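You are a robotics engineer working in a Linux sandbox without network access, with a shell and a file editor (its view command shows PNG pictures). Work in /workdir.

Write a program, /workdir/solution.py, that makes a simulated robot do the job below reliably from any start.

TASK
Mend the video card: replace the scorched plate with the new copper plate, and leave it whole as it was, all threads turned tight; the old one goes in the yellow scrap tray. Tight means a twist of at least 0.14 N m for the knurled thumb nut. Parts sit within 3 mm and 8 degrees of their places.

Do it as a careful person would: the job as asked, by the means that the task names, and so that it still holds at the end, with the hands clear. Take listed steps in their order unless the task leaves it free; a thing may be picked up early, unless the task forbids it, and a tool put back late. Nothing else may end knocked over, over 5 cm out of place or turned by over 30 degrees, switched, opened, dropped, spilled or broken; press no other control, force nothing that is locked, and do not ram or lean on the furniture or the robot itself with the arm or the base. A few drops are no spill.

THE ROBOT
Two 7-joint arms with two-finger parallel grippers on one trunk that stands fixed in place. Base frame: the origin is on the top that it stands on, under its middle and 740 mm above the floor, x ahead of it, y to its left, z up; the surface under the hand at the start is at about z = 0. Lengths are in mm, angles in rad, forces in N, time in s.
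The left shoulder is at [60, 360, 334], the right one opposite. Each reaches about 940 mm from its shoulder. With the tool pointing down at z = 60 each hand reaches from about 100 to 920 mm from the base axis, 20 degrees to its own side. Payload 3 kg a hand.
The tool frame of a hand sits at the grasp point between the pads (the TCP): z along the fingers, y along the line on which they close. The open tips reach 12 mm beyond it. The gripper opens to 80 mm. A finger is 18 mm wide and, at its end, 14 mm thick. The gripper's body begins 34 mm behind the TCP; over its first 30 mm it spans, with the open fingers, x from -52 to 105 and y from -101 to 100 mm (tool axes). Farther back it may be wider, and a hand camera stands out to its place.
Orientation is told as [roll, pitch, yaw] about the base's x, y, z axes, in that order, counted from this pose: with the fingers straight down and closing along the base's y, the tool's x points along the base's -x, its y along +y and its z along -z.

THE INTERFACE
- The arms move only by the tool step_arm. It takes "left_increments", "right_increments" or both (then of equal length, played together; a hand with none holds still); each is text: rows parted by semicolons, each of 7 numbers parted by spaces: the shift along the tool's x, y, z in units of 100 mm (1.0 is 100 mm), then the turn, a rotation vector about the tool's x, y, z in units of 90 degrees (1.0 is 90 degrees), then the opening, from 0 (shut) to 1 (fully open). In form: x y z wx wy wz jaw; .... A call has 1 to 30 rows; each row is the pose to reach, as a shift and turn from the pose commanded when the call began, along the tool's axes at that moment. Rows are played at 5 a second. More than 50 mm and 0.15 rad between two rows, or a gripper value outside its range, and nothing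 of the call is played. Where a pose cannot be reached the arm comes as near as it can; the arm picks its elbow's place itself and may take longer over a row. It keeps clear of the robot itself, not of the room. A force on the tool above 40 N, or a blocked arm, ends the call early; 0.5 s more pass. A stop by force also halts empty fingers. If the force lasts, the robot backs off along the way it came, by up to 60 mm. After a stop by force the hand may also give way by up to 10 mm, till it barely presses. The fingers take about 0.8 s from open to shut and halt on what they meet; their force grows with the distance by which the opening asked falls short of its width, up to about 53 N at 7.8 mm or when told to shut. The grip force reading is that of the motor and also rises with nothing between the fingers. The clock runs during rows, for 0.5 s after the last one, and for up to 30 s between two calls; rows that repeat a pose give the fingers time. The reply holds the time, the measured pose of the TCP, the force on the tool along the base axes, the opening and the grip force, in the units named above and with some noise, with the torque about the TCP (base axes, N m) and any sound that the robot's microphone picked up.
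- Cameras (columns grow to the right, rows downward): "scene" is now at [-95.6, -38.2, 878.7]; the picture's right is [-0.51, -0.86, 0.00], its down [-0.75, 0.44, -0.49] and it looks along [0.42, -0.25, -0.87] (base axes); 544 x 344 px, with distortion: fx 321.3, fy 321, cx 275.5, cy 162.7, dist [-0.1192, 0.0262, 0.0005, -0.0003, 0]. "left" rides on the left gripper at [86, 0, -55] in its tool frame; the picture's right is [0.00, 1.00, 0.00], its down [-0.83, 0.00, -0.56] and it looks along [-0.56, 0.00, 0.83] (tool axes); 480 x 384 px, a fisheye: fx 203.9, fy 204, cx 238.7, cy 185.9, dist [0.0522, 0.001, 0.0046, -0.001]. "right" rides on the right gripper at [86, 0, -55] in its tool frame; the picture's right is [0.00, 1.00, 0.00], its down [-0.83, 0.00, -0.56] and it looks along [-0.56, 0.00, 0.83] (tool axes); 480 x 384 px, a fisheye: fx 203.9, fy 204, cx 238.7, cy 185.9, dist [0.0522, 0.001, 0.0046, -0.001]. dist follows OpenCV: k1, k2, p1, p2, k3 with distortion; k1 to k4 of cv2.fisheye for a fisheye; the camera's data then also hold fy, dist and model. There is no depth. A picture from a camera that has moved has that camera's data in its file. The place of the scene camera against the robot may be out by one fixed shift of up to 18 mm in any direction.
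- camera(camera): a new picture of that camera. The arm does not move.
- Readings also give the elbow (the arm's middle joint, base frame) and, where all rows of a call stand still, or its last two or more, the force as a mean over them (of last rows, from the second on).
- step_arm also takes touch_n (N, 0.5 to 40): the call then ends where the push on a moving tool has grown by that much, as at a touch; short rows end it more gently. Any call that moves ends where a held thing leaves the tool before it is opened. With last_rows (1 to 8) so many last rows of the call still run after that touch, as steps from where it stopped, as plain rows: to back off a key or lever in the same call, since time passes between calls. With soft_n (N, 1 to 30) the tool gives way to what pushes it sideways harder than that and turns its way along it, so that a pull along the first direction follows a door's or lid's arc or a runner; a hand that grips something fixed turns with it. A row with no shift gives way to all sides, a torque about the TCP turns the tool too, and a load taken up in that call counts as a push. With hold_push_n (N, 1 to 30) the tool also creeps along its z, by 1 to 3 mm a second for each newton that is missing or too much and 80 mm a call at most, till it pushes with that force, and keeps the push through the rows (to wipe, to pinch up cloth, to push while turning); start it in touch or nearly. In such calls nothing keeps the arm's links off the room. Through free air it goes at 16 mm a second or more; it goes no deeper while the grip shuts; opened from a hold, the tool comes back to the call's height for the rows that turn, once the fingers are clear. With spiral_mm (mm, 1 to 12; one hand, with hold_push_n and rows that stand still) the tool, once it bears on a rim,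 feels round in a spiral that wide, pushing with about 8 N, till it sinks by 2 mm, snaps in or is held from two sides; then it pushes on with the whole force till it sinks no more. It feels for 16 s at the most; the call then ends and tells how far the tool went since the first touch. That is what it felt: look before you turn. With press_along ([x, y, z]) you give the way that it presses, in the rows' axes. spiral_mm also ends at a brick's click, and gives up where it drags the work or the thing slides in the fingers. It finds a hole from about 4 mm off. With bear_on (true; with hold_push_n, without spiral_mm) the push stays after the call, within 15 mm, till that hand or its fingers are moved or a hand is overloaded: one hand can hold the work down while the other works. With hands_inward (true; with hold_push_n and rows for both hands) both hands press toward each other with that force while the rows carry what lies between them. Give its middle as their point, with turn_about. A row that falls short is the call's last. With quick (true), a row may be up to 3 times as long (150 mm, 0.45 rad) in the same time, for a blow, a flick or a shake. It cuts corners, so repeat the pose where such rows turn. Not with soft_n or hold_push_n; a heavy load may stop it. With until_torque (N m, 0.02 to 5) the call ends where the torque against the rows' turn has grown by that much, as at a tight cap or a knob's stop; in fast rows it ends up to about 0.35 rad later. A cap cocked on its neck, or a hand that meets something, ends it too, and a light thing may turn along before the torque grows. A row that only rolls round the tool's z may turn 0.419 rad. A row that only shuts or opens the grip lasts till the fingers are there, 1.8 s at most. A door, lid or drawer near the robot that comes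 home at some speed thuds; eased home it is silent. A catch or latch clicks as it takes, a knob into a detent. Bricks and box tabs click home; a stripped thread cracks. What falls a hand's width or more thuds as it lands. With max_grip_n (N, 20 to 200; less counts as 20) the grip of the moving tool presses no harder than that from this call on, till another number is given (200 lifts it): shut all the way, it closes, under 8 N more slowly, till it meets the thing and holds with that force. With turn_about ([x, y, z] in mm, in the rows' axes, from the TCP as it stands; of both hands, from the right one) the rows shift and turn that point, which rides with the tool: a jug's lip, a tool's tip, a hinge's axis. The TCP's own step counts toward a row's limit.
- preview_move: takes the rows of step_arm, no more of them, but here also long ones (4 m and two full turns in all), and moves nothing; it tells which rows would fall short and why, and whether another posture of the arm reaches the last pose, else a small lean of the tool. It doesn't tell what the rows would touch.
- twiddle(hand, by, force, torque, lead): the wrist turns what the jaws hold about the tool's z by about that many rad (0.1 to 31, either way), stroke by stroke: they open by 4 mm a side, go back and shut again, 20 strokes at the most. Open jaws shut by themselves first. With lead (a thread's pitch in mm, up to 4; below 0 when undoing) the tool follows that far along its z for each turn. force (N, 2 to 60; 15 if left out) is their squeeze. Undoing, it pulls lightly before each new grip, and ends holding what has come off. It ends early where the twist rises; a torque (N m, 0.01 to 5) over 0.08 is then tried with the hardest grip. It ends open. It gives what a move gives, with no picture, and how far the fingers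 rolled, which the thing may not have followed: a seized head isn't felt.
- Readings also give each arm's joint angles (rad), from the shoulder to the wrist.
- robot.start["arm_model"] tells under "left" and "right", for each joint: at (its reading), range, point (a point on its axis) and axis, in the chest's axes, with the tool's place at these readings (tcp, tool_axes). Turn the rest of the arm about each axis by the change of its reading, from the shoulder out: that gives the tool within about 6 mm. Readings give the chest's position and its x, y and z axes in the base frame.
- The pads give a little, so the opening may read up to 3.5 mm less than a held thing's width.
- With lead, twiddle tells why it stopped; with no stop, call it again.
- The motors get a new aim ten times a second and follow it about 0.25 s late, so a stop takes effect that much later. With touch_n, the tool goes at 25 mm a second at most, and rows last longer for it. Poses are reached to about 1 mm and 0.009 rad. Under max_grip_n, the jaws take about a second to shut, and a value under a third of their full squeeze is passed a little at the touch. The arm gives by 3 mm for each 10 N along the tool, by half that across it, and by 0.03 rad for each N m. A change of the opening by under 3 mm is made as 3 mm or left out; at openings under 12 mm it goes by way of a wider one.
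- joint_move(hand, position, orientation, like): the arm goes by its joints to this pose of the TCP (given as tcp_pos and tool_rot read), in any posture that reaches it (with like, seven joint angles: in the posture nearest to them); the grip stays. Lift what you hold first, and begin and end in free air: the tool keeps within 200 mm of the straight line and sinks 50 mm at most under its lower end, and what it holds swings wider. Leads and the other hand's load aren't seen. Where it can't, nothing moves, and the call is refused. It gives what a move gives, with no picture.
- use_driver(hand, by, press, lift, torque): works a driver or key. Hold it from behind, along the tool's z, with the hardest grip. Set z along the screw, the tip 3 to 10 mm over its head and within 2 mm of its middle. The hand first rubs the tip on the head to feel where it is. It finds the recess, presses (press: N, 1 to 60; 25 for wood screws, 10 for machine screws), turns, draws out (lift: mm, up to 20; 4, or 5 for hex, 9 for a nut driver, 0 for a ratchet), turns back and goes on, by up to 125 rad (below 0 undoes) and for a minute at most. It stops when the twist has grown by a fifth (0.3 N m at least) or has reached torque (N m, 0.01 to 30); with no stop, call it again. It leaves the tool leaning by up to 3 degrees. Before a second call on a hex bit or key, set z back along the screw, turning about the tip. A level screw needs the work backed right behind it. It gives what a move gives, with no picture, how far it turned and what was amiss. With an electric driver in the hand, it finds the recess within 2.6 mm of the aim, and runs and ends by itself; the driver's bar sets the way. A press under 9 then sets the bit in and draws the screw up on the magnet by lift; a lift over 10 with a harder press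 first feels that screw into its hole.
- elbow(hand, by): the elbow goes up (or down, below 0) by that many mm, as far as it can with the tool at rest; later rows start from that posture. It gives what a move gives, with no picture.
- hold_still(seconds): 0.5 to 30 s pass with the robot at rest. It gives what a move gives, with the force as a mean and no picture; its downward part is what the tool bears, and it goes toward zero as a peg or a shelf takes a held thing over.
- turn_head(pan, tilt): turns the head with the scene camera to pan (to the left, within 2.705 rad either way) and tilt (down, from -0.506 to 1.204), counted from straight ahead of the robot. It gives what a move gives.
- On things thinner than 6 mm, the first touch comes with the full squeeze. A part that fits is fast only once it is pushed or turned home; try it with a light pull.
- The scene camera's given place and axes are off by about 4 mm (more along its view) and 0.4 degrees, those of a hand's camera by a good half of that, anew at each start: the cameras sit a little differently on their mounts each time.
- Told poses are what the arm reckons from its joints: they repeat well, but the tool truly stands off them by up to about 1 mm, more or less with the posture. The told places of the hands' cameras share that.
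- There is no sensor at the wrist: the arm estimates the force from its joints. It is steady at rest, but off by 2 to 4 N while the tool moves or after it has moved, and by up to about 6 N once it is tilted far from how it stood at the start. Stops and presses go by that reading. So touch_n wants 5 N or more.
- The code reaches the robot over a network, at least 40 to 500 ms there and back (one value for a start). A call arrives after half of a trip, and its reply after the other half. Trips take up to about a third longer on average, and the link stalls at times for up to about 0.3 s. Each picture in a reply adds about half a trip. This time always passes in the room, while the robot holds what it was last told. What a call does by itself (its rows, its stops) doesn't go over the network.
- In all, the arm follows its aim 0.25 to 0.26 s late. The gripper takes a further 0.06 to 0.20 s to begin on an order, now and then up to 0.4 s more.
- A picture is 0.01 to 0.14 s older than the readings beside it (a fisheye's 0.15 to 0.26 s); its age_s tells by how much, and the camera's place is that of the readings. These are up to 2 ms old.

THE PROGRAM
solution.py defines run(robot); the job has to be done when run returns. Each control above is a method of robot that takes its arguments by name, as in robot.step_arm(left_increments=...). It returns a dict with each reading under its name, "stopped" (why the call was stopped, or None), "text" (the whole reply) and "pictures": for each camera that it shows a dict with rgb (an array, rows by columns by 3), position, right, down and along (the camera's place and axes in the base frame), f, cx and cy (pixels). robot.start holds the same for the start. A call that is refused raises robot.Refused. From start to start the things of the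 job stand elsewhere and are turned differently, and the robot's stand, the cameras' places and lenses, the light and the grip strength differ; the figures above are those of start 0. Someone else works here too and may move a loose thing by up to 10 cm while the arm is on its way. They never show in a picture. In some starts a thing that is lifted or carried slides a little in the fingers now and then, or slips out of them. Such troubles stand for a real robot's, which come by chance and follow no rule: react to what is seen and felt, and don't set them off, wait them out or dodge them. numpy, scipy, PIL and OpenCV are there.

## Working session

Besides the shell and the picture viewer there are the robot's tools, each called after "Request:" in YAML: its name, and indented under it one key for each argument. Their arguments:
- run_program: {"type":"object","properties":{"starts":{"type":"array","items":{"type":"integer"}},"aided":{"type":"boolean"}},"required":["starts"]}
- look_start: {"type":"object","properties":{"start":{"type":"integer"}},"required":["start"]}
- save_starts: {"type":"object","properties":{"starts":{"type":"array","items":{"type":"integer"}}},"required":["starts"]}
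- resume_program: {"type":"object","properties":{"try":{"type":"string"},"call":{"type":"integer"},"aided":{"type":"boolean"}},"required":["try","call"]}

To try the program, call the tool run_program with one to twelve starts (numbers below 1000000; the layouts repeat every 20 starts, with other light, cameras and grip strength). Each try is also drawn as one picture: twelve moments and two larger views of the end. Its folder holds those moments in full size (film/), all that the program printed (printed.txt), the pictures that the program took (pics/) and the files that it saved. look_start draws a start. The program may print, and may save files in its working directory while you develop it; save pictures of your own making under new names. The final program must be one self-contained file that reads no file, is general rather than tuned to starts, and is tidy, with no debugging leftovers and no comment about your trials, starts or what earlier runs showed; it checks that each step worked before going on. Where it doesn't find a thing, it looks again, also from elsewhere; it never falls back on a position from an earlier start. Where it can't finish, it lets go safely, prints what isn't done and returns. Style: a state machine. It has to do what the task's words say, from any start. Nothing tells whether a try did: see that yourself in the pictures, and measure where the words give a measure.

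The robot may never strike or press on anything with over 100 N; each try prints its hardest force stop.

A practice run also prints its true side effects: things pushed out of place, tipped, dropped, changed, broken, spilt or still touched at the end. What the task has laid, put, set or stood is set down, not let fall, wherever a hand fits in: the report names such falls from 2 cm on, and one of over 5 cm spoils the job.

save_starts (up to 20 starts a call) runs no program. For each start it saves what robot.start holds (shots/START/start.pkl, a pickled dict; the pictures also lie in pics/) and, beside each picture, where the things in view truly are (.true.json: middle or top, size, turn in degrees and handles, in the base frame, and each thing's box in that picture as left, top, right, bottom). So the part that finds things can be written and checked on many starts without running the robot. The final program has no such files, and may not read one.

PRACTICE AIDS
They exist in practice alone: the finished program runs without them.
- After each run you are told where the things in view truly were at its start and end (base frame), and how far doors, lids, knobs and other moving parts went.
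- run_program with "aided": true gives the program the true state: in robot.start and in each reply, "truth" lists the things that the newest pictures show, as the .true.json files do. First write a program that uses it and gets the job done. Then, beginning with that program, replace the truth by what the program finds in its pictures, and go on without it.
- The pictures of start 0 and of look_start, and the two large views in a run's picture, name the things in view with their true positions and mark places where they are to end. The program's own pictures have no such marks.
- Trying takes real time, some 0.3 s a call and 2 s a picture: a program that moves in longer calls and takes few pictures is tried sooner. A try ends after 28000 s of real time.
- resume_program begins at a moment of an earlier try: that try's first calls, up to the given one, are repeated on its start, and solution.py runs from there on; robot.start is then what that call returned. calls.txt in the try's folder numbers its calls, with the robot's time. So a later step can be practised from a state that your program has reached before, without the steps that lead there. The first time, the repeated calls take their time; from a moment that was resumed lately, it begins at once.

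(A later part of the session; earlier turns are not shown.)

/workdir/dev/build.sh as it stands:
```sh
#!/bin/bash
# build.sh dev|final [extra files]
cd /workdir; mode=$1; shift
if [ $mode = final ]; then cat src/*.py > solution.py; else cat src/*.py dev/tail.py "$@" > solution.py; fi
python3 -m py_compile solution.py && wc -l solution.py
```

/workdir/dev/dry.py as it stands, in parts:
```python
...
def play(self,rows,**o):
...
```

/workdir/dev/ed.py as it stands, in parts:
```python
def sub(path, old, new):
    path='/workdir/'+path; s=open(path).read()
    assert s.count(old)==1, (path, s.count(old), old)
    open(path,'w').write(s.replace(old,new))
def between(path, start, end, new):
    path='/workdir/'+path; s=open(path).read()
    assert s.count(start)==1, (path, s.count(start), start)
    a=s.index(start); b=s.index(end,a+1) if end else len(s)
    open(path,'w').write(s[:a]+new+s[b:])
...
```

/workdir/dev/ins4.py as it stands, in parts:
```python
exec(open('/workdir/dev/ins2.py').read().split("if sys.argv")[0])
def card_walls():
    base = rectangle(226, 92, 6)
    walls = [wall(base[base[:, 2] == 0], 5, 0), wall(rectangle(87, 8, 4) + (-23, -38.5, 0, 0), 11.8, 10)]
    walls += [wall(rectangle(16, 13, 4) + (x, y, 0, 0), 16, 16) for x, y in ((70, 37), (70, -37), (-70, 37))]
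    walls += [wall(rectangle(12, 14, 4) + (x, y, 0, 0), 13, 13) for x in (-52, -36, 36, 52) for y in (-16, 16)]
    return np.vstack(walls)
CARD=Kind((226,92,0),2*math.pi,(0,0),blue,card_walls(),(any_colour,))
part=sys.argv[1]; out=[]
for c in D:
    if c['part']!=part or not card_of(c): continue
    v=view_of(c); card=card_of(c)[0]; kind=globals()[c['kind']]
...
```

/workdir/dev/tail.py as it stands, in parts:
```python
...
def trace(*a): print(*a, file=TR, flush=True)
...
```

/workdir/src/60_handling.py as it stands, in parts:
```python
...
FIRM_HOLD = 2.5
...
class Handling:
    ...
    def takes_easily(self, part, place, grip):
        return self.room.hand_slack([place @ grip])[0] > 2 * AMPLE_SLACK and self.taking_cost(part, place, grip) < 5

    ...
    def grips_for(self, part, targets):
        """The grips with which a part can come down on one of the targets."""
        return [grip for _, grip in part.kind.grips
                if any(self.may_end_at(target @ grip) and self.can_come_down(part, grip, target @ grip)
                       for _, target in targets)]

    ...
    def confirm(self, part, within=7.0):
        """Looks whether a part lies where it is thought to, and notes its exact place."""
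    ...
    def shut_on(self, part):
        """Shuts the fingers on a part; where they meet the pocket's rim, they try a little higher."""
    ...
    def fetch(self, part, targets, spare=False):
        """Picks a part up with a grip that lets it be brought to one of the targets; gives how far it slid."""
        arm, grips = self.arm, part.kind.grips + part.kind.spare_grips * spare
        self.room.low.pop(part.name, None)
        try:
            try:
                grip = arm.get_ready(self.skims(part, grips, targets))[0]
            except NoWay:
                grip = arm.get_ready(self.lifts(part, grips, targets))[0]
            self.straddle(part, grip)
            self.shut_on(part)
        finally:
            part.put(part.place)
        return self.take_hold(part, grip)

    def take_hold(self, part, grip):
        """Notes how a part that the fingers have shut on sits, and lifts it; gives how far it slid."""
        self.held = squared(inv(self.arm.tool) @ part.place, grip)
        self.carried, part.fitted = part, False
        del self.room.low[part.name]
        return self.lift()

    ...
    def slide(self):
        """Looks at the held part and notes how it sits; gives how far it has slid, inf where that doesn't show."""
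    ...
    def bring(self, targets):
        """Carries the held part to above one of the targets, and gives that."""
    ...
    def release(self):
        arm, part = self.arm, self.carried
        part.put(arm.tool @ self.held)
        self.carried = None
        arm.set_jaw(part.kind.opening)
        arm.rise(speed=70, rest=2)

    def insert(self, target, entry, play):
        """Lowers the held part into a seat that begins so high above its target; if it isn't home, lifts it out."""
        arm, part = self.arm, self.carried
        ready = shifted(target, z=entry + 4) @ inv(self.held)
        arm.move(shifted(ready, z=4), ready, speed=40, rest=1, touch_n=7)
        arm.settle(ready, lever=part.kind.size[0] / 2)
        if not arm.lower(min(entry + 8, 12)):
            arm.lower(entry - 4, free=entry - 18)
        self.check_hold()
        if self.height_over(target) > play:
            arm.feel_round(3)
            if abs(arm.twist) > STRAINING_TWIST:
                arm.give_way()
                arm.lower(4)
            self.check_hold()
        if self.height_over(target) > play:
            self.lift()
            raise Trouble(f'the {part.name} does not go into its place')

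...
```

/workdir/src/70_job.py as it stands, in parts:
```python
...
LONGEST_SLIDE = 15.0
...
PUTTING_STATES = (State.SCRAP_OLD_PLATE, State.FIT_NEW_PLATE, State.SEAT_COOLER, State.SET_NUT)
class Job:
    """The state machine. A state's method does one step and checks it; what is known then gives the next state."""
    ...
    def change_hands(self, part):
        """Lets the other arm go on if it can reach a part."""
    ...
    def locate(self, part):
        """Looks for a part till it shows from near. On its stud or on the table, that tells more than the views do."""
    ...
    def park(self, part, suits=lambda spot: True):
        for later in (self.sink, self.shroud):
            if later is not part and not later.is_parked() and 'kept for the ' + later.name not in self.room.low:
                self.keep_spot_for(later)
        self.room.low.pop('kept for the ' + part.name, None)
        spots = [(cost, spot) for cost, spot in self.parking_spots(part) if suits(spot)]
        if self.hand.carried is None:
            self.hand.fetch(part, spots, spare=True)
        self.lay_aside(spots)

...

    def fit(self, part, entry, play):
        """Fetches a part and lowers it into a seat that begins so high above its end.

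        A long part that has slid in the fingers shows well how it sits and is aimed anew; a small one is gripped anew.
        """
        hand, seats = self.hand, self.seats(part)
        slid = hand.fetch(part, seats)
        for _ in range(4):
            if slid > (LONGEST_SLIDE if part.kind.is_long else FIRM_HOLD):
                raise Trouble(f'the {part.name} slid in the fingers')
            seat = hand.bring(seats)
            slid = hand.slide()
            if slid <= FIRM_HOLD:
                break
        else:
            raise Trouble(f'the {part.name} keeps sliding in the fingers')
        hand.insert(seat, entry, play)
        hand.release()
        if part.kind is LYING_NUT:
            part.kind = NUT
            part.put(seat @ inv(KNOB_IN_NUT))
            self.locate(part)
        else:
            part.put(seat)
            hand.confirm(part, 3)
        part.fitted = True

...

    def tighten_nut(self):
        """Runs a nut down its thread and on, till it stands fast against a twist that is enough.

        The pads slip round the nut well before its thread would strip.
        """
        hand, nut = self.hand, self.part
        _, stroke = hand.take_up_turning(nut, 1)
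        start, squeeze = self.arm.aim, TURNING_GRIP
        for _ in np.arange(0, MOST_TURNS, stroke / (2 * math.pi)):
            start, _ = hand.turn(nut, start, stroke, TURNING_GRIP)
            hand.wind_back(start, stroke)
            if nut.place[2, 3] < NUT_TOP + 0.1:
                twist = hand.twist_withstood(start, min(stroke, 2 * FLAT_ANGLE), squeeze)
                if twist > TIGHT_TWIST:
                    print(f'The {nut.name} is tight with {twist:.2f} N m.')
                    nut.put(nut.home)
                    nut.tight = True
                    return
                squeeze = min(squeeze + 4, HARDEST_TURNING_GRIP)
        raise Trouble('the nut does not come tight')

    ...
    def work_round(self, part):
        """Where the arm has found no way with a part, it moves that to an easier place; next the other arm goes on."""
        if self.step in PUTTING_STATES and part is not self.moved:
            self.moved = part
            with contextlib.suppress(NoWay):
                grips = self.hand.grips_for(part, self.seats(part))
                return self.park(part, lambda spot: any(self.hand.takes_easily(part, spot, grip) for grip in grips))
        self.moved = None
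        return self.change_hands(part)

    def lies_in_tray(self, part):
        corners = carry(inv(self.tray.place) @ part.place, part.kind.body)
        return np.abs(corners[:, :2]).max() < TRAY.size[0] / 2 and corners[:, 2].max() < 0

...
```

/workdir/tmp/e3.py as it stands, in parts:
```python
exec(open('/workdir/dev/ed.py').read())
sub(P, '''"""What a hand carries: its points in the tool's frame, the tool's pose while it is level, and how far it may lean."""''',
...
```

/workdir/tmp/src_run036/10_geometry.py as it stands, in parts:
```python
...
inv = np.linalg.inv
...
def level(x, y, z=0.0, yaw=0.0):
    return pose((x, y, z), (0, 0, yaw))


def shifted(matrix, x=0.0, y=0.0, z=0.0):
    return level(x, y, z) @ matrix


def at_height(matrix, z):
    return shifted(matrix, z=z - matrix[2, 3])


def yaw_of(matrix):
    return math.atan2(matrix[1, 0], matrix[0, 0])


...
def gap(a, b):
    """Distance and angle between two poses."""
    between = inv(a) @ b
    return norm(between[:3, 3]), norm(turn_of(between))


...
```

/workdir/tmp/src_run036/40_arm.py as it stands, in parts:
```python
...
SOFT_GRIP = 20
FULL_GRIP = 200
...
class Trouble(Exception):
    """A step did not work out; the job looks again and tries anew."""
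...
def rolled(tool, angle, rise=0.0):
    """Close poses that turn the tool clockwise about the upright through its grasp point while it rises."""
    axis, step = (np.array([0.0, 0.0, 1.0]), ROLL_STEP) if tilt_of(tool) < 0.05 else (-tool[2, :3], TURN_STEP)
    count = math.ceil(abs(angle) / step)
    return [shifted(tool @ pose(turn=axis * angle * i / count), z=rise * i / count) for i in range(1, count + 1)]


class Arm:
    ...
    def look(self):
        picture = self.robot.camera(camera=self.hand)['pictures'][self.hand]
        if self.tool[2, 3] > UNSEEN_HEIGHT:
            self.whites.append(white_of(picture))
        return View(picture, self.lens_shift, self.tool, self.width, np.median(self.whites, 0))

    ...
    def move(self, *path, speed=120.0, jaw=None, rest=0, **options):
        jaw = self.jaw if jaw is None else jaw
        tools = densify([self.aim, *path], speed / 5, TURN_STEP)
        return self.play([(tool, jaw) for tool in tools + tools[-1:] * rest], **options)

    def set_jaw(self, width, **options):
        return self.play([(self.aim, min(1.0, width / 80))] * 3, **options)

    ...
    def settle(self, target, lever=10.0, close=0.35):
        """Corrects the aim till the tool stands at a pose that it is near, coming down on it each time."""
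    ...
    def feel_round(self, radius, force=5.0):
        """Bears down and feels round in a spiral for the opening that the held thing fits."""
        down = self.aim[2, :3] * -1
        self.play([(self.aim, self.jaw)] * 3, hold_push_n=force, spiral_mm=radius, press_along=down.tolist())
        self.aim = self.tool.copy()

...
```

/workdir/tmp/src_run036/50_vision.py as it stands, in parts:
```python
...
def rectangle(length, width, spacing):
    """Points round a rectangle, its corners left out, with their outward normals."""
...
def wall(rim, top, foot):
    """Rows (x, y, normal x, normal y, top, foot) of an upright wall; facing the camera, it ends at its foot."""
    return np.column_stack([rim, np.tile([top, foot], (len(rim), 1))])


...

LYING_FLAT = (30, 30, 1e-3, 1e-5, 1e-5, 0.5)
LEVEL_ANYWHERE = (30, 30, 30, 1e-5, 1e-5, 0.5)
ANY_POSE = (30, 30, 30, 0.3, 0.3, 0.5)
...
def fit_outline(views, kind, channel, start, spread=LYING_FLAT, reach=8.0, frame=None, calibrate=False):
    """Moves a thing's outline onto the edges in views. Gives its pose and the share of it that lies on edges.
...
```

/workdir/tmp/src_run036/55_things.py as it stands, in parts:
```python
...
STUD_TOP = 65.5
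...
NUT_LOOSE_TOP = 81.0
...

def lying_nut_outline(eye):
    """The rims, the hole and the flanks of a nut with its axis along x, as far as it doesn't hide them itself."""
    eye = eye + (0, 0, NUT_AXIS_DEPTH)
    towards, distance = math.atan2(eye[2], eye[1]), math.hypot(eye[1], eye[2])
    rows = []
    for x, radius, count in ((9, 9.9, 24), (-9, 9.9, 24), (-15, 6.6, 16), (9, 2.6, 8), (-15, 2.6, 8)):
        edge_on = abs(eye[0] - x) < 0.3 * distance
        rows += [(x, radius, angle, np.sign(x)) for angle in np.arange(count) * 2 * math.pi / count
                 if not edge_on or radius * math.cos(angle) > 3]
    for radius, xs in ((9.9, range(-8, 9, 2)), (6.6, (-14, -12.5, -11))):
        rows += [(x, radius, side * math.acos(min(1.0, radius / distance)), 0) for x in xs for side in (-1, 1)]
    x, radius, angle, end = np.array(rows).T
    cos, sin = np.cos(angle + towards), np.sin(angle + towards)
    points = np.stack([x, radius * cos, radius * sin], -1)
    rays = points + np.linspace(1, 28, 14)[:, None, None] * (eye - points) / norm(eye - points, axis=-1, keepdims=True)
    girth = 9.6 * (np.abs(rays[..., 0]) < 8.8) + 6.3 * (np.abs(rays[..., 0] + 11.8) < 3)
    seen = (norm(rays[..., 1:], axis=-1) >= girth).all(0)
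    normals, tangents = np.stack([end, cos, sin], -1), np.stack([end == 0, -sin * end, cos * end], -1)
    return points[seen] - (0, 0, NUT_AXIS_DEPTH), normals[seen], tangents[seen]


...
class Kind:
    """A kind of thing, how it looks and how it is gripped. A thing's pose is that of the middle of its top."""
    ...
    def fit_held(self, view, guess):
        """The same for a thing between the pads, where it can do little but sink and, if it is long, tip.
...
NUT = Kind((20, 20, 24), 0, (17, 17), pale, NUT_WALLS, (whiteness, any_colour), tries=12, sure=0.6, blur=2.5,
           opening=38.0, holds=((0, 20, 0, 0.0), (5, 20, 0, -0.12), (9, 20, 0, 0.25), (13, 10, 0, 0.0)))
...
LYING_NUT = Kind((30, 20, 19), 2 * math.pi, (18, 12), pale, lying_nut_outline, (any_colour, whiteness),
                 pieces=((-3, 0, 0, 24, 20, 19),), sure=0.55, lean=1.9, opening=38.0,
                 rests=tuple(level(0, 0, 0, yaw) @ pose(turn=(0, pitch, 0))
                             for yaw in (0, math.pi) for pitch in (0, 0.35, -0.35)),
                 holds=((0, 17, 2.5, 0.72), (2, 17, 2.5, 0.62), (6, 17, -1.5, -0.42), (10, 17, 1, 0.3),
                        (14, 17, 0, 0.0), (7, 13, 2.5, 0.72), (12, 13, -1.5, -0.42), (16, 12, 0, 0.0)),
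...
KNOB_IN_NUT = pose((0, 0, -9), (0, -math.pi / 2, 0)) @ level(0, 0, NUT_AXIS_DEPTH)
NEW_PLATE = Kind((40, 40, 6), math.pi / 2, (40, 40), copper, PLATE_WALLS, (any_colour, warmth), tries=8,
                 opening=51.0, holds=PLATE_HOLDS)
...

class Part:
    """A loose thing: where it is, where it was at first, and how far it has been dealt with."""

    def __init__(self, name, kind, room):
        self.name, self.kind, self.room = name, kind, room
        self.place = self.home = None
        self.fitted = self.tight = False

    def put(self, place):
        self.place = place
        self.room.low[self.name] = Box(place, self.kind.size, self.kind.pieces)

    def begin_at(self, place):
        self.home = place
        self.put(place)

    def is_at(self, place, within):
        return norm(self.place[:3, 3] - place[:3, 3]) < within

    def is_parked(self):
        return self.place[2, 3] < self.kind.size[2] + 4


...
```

```bash
cd /workdir && for r in runs/039_* runs/040_*; do awk '/^==/{st=$2} /rows3 \{.max_grip_n.: 20\}/{for(i=1;i<=NF;i++) if ($i=="w") a=$(i+1)} /rows3 \{.max_grip_n.: 200\}/{for(i=1;i<=NF;i++) if ($i=="w") b=$(i+1); print st, a, b}' $r/trace.txt; done | sort | awk '{k=$1; s[k]=s[k]" "$2"/"$3} END{for (k in s) print k, s[k]}' | cut -c1-900; grep -n "width + 0.8" src/*; git -C /workdir log --oneline 2>/dev/null | head -3
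```

```text
RECOVER  18.0/17.7 18.2/17.5 19.6/19.6 58.0/57.7
FIT_NEW_PLATE  39.1/38.8 39.1/38.8 39.1/38.9 39.1/38.9 39.1/38.9 39.2/38.8 39.2/38.9 39.2/38.9 39.3/38.8 39.3/38.8 39.3/38.8 39.3/38.9 39.3/38.9 39.3/38.9 39.3/38.9 39.4/38.6 39.4/38.6 39.4/38.9 39.4/38.9 39.4/38.9 39.4/38.9 39.4/38.9 39.4/39.0 39.4/39.0 39.4/39.0 39.4/39.0 39.4/39.1 39.7/39.1 39.7/39.1 39.7/39.4 39.7/39.4 39.7/39.4
SET_NUT  18.0/17.7 18.2/17.9 18.3/17.9 18.3/17.9 18.3/18.0 18.3/18.0 18.5/18.5 18.5/18.5 18.5/18.5 18.5/18.5 18.5/18.5 18.5/18.5 18.5/18.5 18.5/18.5 18.6/18.6 18.6/18.6 18.6/18.6 18.6/18.6 18.7/18.7 18.7/18.7 18.7/18.7 18.7/18.7 18.9/18.9 18.9/18.9 18.9/18.9 19.1/19.1 19.1/19.1 19.1/19.1 19.2/19.2 19.4/19.4 19.4/19.4 19.4/19.4 19.4/19.4 19.7/19.7 19.7/19.7 19.8/19.8 19.8/19.8 19.8/19.8 19.8/19.8 19.8/19.8 19.8/19.8 19.8/19.8 19.9/19.9 19.9/19.9 19.9/19.9 20.0/20.0 20.0/20.0 20.0/20.0 20.1/20.1 20.1/20.1
SEAT_COOLER  57.4/57.2 57.5/57.3 57.6/57.1 57.6/57.2 57.6/57.2 57.6/57.3 57.6/57.4 57.6/57.5 57.6/57.5 57.6/57.5 57.7/56.9 57.7/56.9 57.7/57.3 57.7/57.3 57.7/57.3 57.7/57.3 57.7/57.4 57.7/57.4 57.7/57.4 57.7/57.4 57.7/57.4 57.7/57.7 57.7/57.7 57.7/57.7 57.7/57.7 57.7/57.7 57.7/57.7 57.7/57.7 57.8/57.1 57.8/57.3 57.8/57.4 57.8/57.4 57.8/57.5 57.8/57.6 57.8/57.6 57.8/57.8 57.8/57.8 57.8/57.8 57.8/57.8 57.9/57.6 57.9/57.6 57.9/57.6 57.9/57.7 57.9/57.7 57.9/57.8 58.0/57.6 58.0/57.6 58.0/57.6 58.0/57.7 58.0/57.7 58.0/57.7
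SCRAP_OLD_PLATE  39.1/38.9 39.1/38.9 39.2/38.8 39.2/38.9 39.2/38.9 39.3/38.8 39.3/38.8 39.3/38.9 39.3/38.9 39.3/38.9 39.3/39.1 39.4/38.9 39.4/38.9 39.4/38.9 39.4/38.9 39.4/38.9 39.4/38.9 39.4/38.9 39.4/38.9 39.4/39.0 39.4/39.0 39.4/39.0 39.4/39.0 39.4/39.1 39.5/39.1 39.5/39.1 44.4/44.4 44.4/44.4 44.4/44.4 44.4/44.4 44.4/44.4 44.4/44.4 44.4/44.4 44.4/44.4 44.4/44.4 44.4/44.4 44.4/44.4 44.4/44.4 44.4/44.4 44.4/44.4 44.4/44.4 44.5/44.4 44.5/44.4 44.5/44.4
PARK_COOLER  15.3/14.8 57.3/57.3 57.4/57.2 57.5/57.3 57.6/57.1 57.6/57.2 57.6/57.2 57.6/57.2 57.6/57.3 57.6/57.3 57.6/57.3 57.6/57.3 57.6/57.3 57.6/57.4 57.7/56.9 57.7/56.9 57.7/57.4 57.7/57.4 57.7/57.4 57.7/57.4 57.7/57.4 57.7/57.4 57.7/57.7 57.7/57.7 57.7/57.7 57.7/57.7 57.7/57.7 57.7/57.7 57.7/57.7 57.8/57.1 57.8/57.4 57.8/57.4 57.8/57.5 57.8/57.6 57.8/57.6 57.8/57.6 57.8/57.8 57.8/57.8 57.8/57.8 57.9/57.6 57.9/57.6 57.9/57.6 57.9/57.7 57.9/57.8 57.9/57.8 58.0/57.6 58.0/57.7 58.0/57.7 58.0/57.7
src/60_handling.py:175:        return self.least_width < self.arm.width < self.width + 0.8
```

```bash
cd /workdir && cp -r src tmp/src_040 && cat > tmp/e.py <<'EOF'
exec(open('/workdir/dev/ed.py').read())
sub(V,"""LYING_FLAT = (30, 30, 1e-3, 1e-5, 1e-5, 0.5)
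""","""KNOWN_PLACE = (3, 3, 2, 0.004, 0.004, 0.01)
LYING_FLAT = (30, 30, 1e-3, 1e-5, 1e-5, 0.5)
""")
sub(T,'''def lying_nut_outline(eye):''','''def card_walls():
    """The long sides of its base, its edge connector, its clamps and its memory chips."""
    base = rectangle(226, 92, 6)
    walls = [wall(base[base[:, 2] == 0], 5, 0), wall(rectangle(87, 8, 4) + (-23, -38.5, 0, 0), 11.8, 10)]
    walls += [wall(rectangle(16, 13, 4) + (x, y, 0, 0), 16, 16) for x, y in ((70, 37), (70, -37), (-70, 37))]
    walls += [wall(rectangle(12, 14, 4) + (x, y, 0, 0), 13, 13) for x in (-52, -36, 36, 52) for y in (-16, 16)]
    return np.vstack(walls)


def lying_nut_outline(eye):''')
sub(T,'''

class Part:''','''BARE_CARD = Kind((226, 92, 0), 2 * math.pi, (0, 0), None, card_walls(), (any_colour,))


class Part:''')
sub(H,'''            self.shut_on(part)
        finally:
            part.put(part.place)
        return self.take_hold(part, grip)
''','''            self.shut_on(part)
        finally:
            part.put(part.place)
        if arm.width < self.width - 5:  # the pads have turned it into line with them
            grip = min((plain for _, plain in part.kind.grips), key=lambda plain: gap(plain, grip)[1])
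        return self.take_hold(part, grip)
''')
between(H,'''    def insert(self, target, entry, play):''','''        arm.settle(ready, lever''','''    def insert(self, target, entry, play, squeeze=FULL_GRIP):
        """Lowers the held part into a seat that begins so high above its target; if it isn't home, lifts it out."""
        arm, part = self.arm, self.carried
        ready = shifted(target, z=entry + 4) @ inv(self.held)
        arm.move(shifted(ready, z=4), ready, speed=40, rest=1, touch_n=7, max_grip_n=squeeze)
''')
sub(H,"arm.feel_round(3)","arm.feel_round(3 + min(self.variety / 8, 2))")
sub(J,'''            if later is not part and not later.is_parked() and 'kept for the ' + later.name not in self.room.low:
''','''            is_due = not (later is part or later.is_parked() or later.fitted)
            if is_due and 'kept for the ' + later.name not in self.room.low:
''')
between(J,'''    def fit(self, part, entry, play):''','''    def tighten_nut(self):''','''    def bring_over_seat(self, part):
        """Fetches a part and brings it over one of its seats, which it gives.

        A long part that has slid in the fingers shows well how it sits and is aimed anew; a small one is gripped anew.
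        """
        hand, seats = self.hand, self.seats(part)
        slid = hand.fetch(part, seats)
        for _ in range(4):
            if slid > (LONGEST_SLIDE if part.kind.is_long else FIRM_HOLD):
                raise Trouble(f'the {part.name} slid in the fingers')
            seat = hand.bring(seats)
            slid = hand.slide()
            if slid <= FIRM_HOLD:
                return seat
        raise Trouble(f'the {part.name} keeps sliding in the fingers')

    def check_seated(self, part, seat, within=3.0):
        part.put(seat)
        self.hand.confirm(part, within)
        part.fitted = True

    def as_seen(self, view, seat):
        """A seat on the bare card, shifted to where a view shows that."""
        card, quality, _ = fit_outline([view], BARE_CARD, any_colour, self.card, KNOWN_PLACE, 4.0)
        return shifted(seat, *(card - self.card)[:2, 3]) if quality > BARE_CARD.sure else seat

    def fit_new_plate(self):
        """The pocket leaves little play, so plate and card are taken from one view, whose errors then cancel."""
        hand, plate = self.hand, self.new_plate
        seat = self.bring_over_seat(plate)
        view = self.arm.look()
        seen = NEW_PLATE.fit_held(view, plate.place)[0]
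        hand.held = inv(view.tool) @ shifted(plate.place, *(seen - plate.place)[:2, 3])
        hand.insert(self.as_seen(view, seat), 3, 1.5)
        hand.release()
        self.check_seated(plate, self.as_seen(self.arm.look(), seat), 2.2)

    def seat_cooler(self):
        part = self.part
        seat = self.bring_over_seat(part)
        self.hand.insert(seat, STUD_TOP - (seat[2, 3] - part.kind.size[2]), 2.0)
        self.hand.release()
        self.check_seated(part, seat)

    def set_nut(self):
        """A soft grip lets the nut give if it catches on its stud."""
        nut = self.part
        seat = self.bring_over_seat(nut)
        self.hand.insert(seat, STUD_TOP + NUT.size[2] - NUT_LOOSE_TOP, 3.5, SOFT_GRIP)
        self.hand.release()
        if nut.kind is LYING_NUT:
            nut.kind = NUT
            nut.put(seat @ inv(KNOB_IN_NUT))
            self.locate(nut)
        else:
            self.check_seated(nut, seat)

''')
between(J,'''        if self.step in PUTTING_STATES and part is not self.moved:''','''    def lies_in_tray''','''        if self.step in PUTTING_STATES and part is not self.moved:
            self.moved = part
            grips = self.hand.grips_for(part, self.seats(part))
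            self.park(part, lambda spot: any(self.hand.takes_easily(part, spot, grip) for grip in grips))
        else:
            self.moved = None
            self.change_hands(part)

''')
EOF
cat dev/ed.py; python3 tmp/e.py && grep -n "fitted" src/*.py && diff -r src tmp/src_040 | head -150
```

```text
def sub(path, old, new):
    path='/workdir/'+path; s=open(path).read()
    assert s.count(old)==1, (path, s.count(old), old)
    open(path,'w').write(s.replace(old,new))
def between(path, start, end, new):
    path='/workdir/'+path; s=open(path).read()
    assert s.count(start)==1, (path, s.count(start), start)
    a=s.index(start); b=s.index(end,a+1) if end else len(s)
    open(path,'w').write(s[:a]+new+s[b:])
K,P,A,V,T,H,J=('src/'+n+'.py' for n in ('20_kinematics','30_planner','40_arm','50_vision','55_things','60_handling','70_job'))
src/55_things.py:230:        self.fitted = self.tight = False
src/60_handling.py:211:        self.carried, part.fitted = part, False
src/70_job.py:62:        if not self.new_plate.fitted:
src/70_job.py:69:            if not self.old_plate.fitted:
src/70_job.py:73:            if not part.fitted:
src/70_job.py:216:        def fitted(kind, start, spread, doubt):
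src/70_job.py:232:            fits += [fitted(kind, start, LYING_FLAT, 0.0) for start in starts]
src/70_job.py:233:            fits += [fitted(kind, start, LEVEL_ANYWHERE, 0.05) for start in starts]
src/70_job.py:237:                fits += [fitted(kind, fit[3] @ rest, ANY_POSE, 0.12) for fit in rough for rest in kind.rests]
src/70_job.py:378:            is_due = not (later is part or later.is_parked() or later.fitted)
src/70_job.py:401:        plate.fitted = True
src/70_job.py:422:        part.fitted = True
src/70_job.py:514:            part.fitted = self.lies_in_tray(part)
diff -r src/50_vision.py tmp/src_040/50_vision.py
228d227
< KNOWN_PLACE = (3, 3, 2, 0.004, 0.004, 0.01)
diff -r src/55_things.py tmp/src_040/55_things.py
40,48d39
< def card_walls():
<     """The long sides of its base, its edge connector, its clamps and its memory chips."""
<     base = rectangle(226, 92, 6)
<     walls = [wall(base[base[:, 2] == 0], 5, 0), wall(rectangle(87, 8, 4) + (-23, -38.5, 0, 0), 11.8, 10)]
<     walls += [wall(rectangle(16, 13, 4) + (x, y, 0, 0), 16, 16) for x, y in ((70, 37), (70, -37), (-70, 37))]
<     walls += [wall(rectangle(12, 14, 4) + (x, y, 0, 0), 13, 13) for x in (-52, -36, 36, 52) for y in (-16, 16)]
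<     return np.vstack(walls)
< 
< 
221d211
< BARE_CARD = Kind((226, 92, 0), 2 * math.pi, (0, 0), None, card_walls(), (any_colour,))
diff -r src/60_handling.py tmp/src_040/60_handling.py
204,205d203
<         if arm.width < self.width - 5:  # the pads have turned it into line with them
<             grip = min((plain for _, plain in part.kind.grips), key=lambda plain: gap(plain, grip)[1])
308c306
<     def insert(self, target, entry, play, squeeze=FULL_GRIP):
---
>     def insert(self, target, entry, play):
312c310
<         arm.move(shifted(ready, z=4), ready, speed=40, rest=1, touch_n=7, max_grip_n=squeeze)
---
>         arm.move(shifted(ready, z=4), ready, speed=40, rest=1, touch_n=7)
318c316
<             arm.feel_round(3 + min(self.variety / 8, 2))
---
>             arm.feel_round(3)
diff -r src/70_job.py tmp/src_040/70_job.py
378,379c378
<             is_due = not (later is part or later.is_parked() or later.fitted)
<             if is_due and 'kept for the ' + later.name not in self.room.low:
---
>             if later is not part and not later.is_parked() and 'kept for the ' + later.name not in self.room.low:
403,404c402,403
<     def bring_over_seat(self, part):
<         """Fetches a part and brings it over one of its seats, which it gives.
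---
>     def fit(self, part, entry, play):
>         """Fetches a part and lowers it into a seat that begins so high above its end.
416,421c415,426
<                 return seat
<         raise Trouble(f'the {part.name} keeps sliding in the fingers')
< 
<     def check_seated(self, part, seat, within=3.0):
<         part.put(seat)
<         self.hand.confirm(part, within)
---
>                 break
>         else:
>             raise Trouble(f'the {part.name} keeps sliding in the fingers')
>         hand.insert(seat, entry, play)
>         hand.release()
>         if part.kind is LYING_NUT:
>             part.kind = NUT
>             part.put(seat @ inv(KNOB_IN_NUT))
>             self.locate(part)
>         else:
>             part.put(seat)
>             hand.confirm(part, 3)
424,428d428
<     def as_seen(self, view, seat):
<         """A seat on the bare card, shifted to where a view shows that."""
<         card, quality, _ = fit_outline([view], BARE_CARD, any_colour, self.card, KNOWN_PLACE, 4.0)
<         return shifted(seat, *(card - self.card)[:2, 3]) if quality > BARE_CARD.sure else seat
< 
430,438c430
<         """The pocket leaves little play, so plate and card are taken from one view, whose errors then cancel."""
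<         hand, plate = self.hand, self.new_plate
<         seat = self.bring_over_seat(plate)
<         view = self.arm.look()
<         seen = NEW_PLATE.fit_held(view, plate.place)[0]
<         hand.held = inv(view.tool) @ shifted(plate.place, *(seen - plate.place)[:2, 3])
<         hand.insert(self.as_seen(view, seat), 3, 1.5)
<         hand.release()
<         self.check_seated(plate, self.as_seen(self.arm.look(), seat), 2.2)
---
>         self.fit(self.new_plate, 3, 1.5)
441,445c433,434
<         part = self.part
<         seat = self.bring_over_seat(part)
<         self.hand.insert(seat, STUD_TOP - (seat[2, 3] - part.kind.size[2]), 2.0)
<         self.hand.release()
<         self.check_seated(part, seat)
---
>         foot = self.part.home[2, 3] - self.part.kind.size[2]
>         self.fit(self.part, STUD_TOP - foot, 2.0)
448,458c437
<         """A soft grip lets the nut give if it catches on its stud."""
<         nut = self.part
<         seat = self.bring_over_seat(nut)
<         self.hand.insert(seat, STUD_TOP + NUT.size[2] - NUT_LOOSE_TOP, 3.5, SOFT_GRIP)
<         self.hand.release()
<         if nut.kind is LYING_NUT:
<             nut.kind = NUT
<             nut.put(seat @ inv(KNOB_IN_NUT))
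<             self.locate(nut)
<         else:
<             self.check_seated(nut, seat)
---
>         self.fit(self.part, STUD_TOP + NUT.size[2] - NUT_LOOSE_TOP, 3.5)
494,498c473,477
<             grips = self.hand.grips_for(part, self.seats(part))
<             self.park(part, lambda spot: any(self.hand.takes_easily(part, spot, grip) for grip in grips))
<         else:
<             self.moved = None
<             self.change_hands(part)
---
>             with contextlib.suppress(NoWay):
>                 grips = self.hand.grips_for(part, self.seats(part))
>                 return self.park(part, lambda spot: any(self.hand.takes_easily(part, spot, grip) for grip in grips))
>         self.moved = None
>         return self.change_hands(part)
```

```bash
cd /workdir && cat > dev/x_stress.py <<'EOF'

def _stress(self):
    hand, arm, nut = self.hand, self.arm, self.part
    rng = np.random.default_rng(int(abs(self.card[0, 3]) * 1000))
    seat = at_height(arm.tool @ hand.held, NUT_LOOSE_TOP)
    for i in range(44):
        target = shifted(seat, *np.clip(rng.normal(0, 1.0, 2), -2, 2))
        squeeze = (FULL_GRIP, SOFT_GRIP)[i % 2]
        trace('STRESS', i, squeeze, arm.width)
        try:
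            hand.insert(target, 8.5, 3.5, squeeze)
        except Trouble as e:
            trace('STRESSFAIL', e)
            if hand.carried is None: break
            continue
        base = arm.aim
        seat = at_height(level(*(base @ hand.held)[:3, 3], yaw_of(seat)), NUT_LOOSE_TOP)
        arm.set_jaw(32)
        trace('STRESSEND')
        base = seat @ inv(hand.held)
        for k in range(4):
            a = rng.uniform(0.3, 1.1)
            arm.play([(t, 0.4) for t in [base] + rolled(base, a)] , max_grip_n=SOFT_GRIP)
            arm.play([(t, 0.0) for t in [arm.aim] * 3 + rolled(arm.aim, -a)])
            if arm.move(shifted(base, z=4), speed=6, touch_n=10) and arm.move(shifted(base, z=15), speed=25, touch_n=12, max_grip_n=FULL_GRIP): break
            arm.move(base); arm.set_jaw(32)
        else:
            trace('STRESSSTUCK'); break
    raise SystemError('stress done')
Job.park_nut = _stress
EOF
dev/build.sh dev dev/x_stress.py && python3 dev/dry.py 7 2>&1 | tail -5
```

```text
2381 solution.py
           ~~~~~~~~~~~~~~~~~~^^^^^^^^^^^^^^^^^^^
  File "/workdir/src/55_things.py", line 150, in fit_held
    ray = guess[:3, 3] - view.eye
                         ^^^^^^^^
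AttributeError: 'NoneType' object has no attribute 'eye'
```

```bash
cd /workdir && cat dev/dry.py
```

```text
"""Offline dry run of the planning for a layout."""
exec(open('/workdir/dev/t12.py').read().split("if __name__")[0])
import inspect,os
class Bot:
    class Refused(Exception): pass
    def __init__(s,i): s.start=pickle.load(open(f'/workdir/shots/{i}/start.pkl','rb'))
OUT=[]; SWITCH=[True]
def say(*a): OUT.append(' '.join(str(x) for x in a))
def fam(q): return ('F+' if q[4]>1.7 else 'F-' if q[4]<-1.7 else 'n')
def play(self,rows,**o):
    tools=densify([self.tool]+[t for t,_ in rows],30,0.3)
    c=follow(self.hand,[self.joints],tools)[0]
    self.minslack=min(getattr(self,'minslack',99),self.room.slack(self.hand,c).min())
    if np.isnan(c[-1]).any():
        k=np.isnan(c[:,0]).argmax(); say('SHORT',[f.function for f in inspect.stack()[1:5]],'%d/%d'%(k,len(c)),tools[k][:3,3].round(),c[k-1] if k else self.joints)
        if k: self.joints=self.room.joints[self.hand]=c[k-1]; self.tool=tools[k-1]
        self.aim=self.tool.copy(); return False
    self.joints=self.room.joints[self.hand]=c[-1]; self.aim,self.jaw=rows[-1]; self.tool=self.aim.copy(); self.stopped=None
    return True
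def hop(self,q):
    self.joints=self.room.joints[self.hand]=q; self.aim=tool_pose(self.hand,q); self.tool=self.aim.copy(); self.hops=getattr(self,'hops',0)+1; return True
Arm.play,Arm.hop,Arm.can_follow,Arm.look=play,hop,(lambda s,p:True),(lambda s:None)
Kind.fit=lambda s,v,p,*a,**k:(p,1.0)
Handling.holds=lambda s:True
Handling.slide=lambda s:0.0
def set_down(s,t): s.arm.move(t@inv(s.held)); s.release()
def insert(s,t,*a): s.arm.move(t@inv(s.held)); return True
Handling.set_down,Handling.insert=set_down,insert
_lifts=Handling.lifts
def lifts(s,*a): say('HIGH'); return _lifts(s,*a)
Handling.lifts=lifts
def make(i,force=None):
    room,card,L=room_for(i); job=Job(Bot(i)); R=job.room
    def colour(views,c,points):
        p=carry(inv(card),points); m=(p[...,0]>-310)|(p[...,1]<-75); m&=(p[...,1]>-340)&(p[...,1]<400)&(p[...,0]<440)
        for f in [Box(level(10, y, 80), (210, 190, 80)) for y in (-360, 360)]: m&=f.ground_distance(points)>0
        m&=np.min([s.ground_distance(points) for s in room.tall[:1]+[Box(card,(262,86,1)),Box(tray,(104,104,1)),Box(L['copper plate']@level(39,0),(150,70,1))]],0)>0
        m&=norm(points[...,:2],axis=-1)>55
        return m[None]*1.0
    globals()['colour_at']=colour
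    tray=card@level(288,121,24)
    def survey():
        for arm in job.arms.values(): arm.rise(345)
        job.use(min(SIDE,key=lambda h:norm(card[:3,3]-shoulder(h))))
        job.hand.look_round(card[:3,3],OVERVIEW_HEIGHT)
        R.tall=room.tall; job.tray.begin_at(tray); job.new_plate.begin_at(shifted(at_height(L['copper plate'],19),*eval(os.environ.get('PL','0,0')))); job.note_card(card)
        R.low['holder']=Box(at_height(L['copper plate'],13)@level(39,0),(150,70,13),((0,0,-8,150,70,5),(-39,0,0,24,24,13),(39,0,0,24,24,13)))
        e={h:round(job.ease(h),1) for h in SIDE}; best=force or max(SIDE,key=e.get); say(e)
        if best!=job.arm.hand: job.use(best); job.hand.look_round(card[:3,3],OVERVIEW_HEIGHT)
        say('low views',len(job.hand.look_round(card[:3,3],TRAVEL_HEIGHT+5)))
        job.surveyed=True
    def undo():
        g,s=job.hand.take_up_turning(job.part,-1); say('stroke %.1f tilt %.2f'%(s,tilt_of(g))); a=job.arm; a.play([(t,0) for t in rolled(a.aim,s,9)])
        job.part.put(a.tool@inv(g)); job.hand.take_hold(job.part,g)
    def tighten():
        g,s=job.hand.take_up_turning(job.part,1); say('stroke %.1f tilt %.2f'%(s,tilt_of(g))); job.part.put(job.part.home); job.part.tight=True
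    job.survey,job.undo_nut,job.tighten_nut=survey,undo,tighten
    return job,card
def dry(i,force=None,until=None,verbose=True):
    job,card=make(i,force); state=State.SURVEY; short=[]; failed=None
    while state is not State.DONE and state is not until:
        t0=time.time(); OUT.clear(); part=job.part; name=state.name+(str(job.nuts.index(part)) if 'NUT' in state.name else '')
        for a in job.arms.values(): a.hops=0; a.minslack=99
        try: getattr(job,state.name.lower())(); state,job.part=job.next_step()
        except Trouble as e:
            print(i,job.arm.hand,name,part and part.name,'TROUBLE',e,*OUT,'%.0fs'%(time.time()-t0),flush=True)
            job.step=state; job.troubles.append((state,part))
            if job.troubles.count((state,part))>(2 if SWITCH[0] else 0) or job.hand.carried is not None: break
            for a in job.arms.values(): a.calibrated=True
            job.work_round(part); short.append('<'+job.arm.hand+'>'); continue
        line='%s %s hops %d slack %.0f %.0fs'%(name,fam(job.arm.joints),job.arm.hops,job.arm.minslack,time.time()-t0)
        if verbose: print(i,job.arm.hand,line,*OUT,rep(inv(card)@part.place)[[0,1,5]].round() if 'PARK' in name else '',flush=True)
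        short.append('!'*('HIGH' in OUT)+'S'*any('SHORT' in o for o in OUT)+'%s/%d/%.0f/%.0fs'%(fam(job.arm.joints),job.arm.hops,job.arm.minslack,time.time()-t0))
    if not verbose: print(i,job.arm.hand,state.name,*short,flush=True)
    return job,card
if __name__=='__main__' and sys.argv[0].endswith('dry.py'):
    for a in sys.argv[1].split(','):
        dry(int(a.rstrip('lr')),{'l':'left','r':'right'}.get(a[-1]),verbose=len(sys.argv)>2)
```

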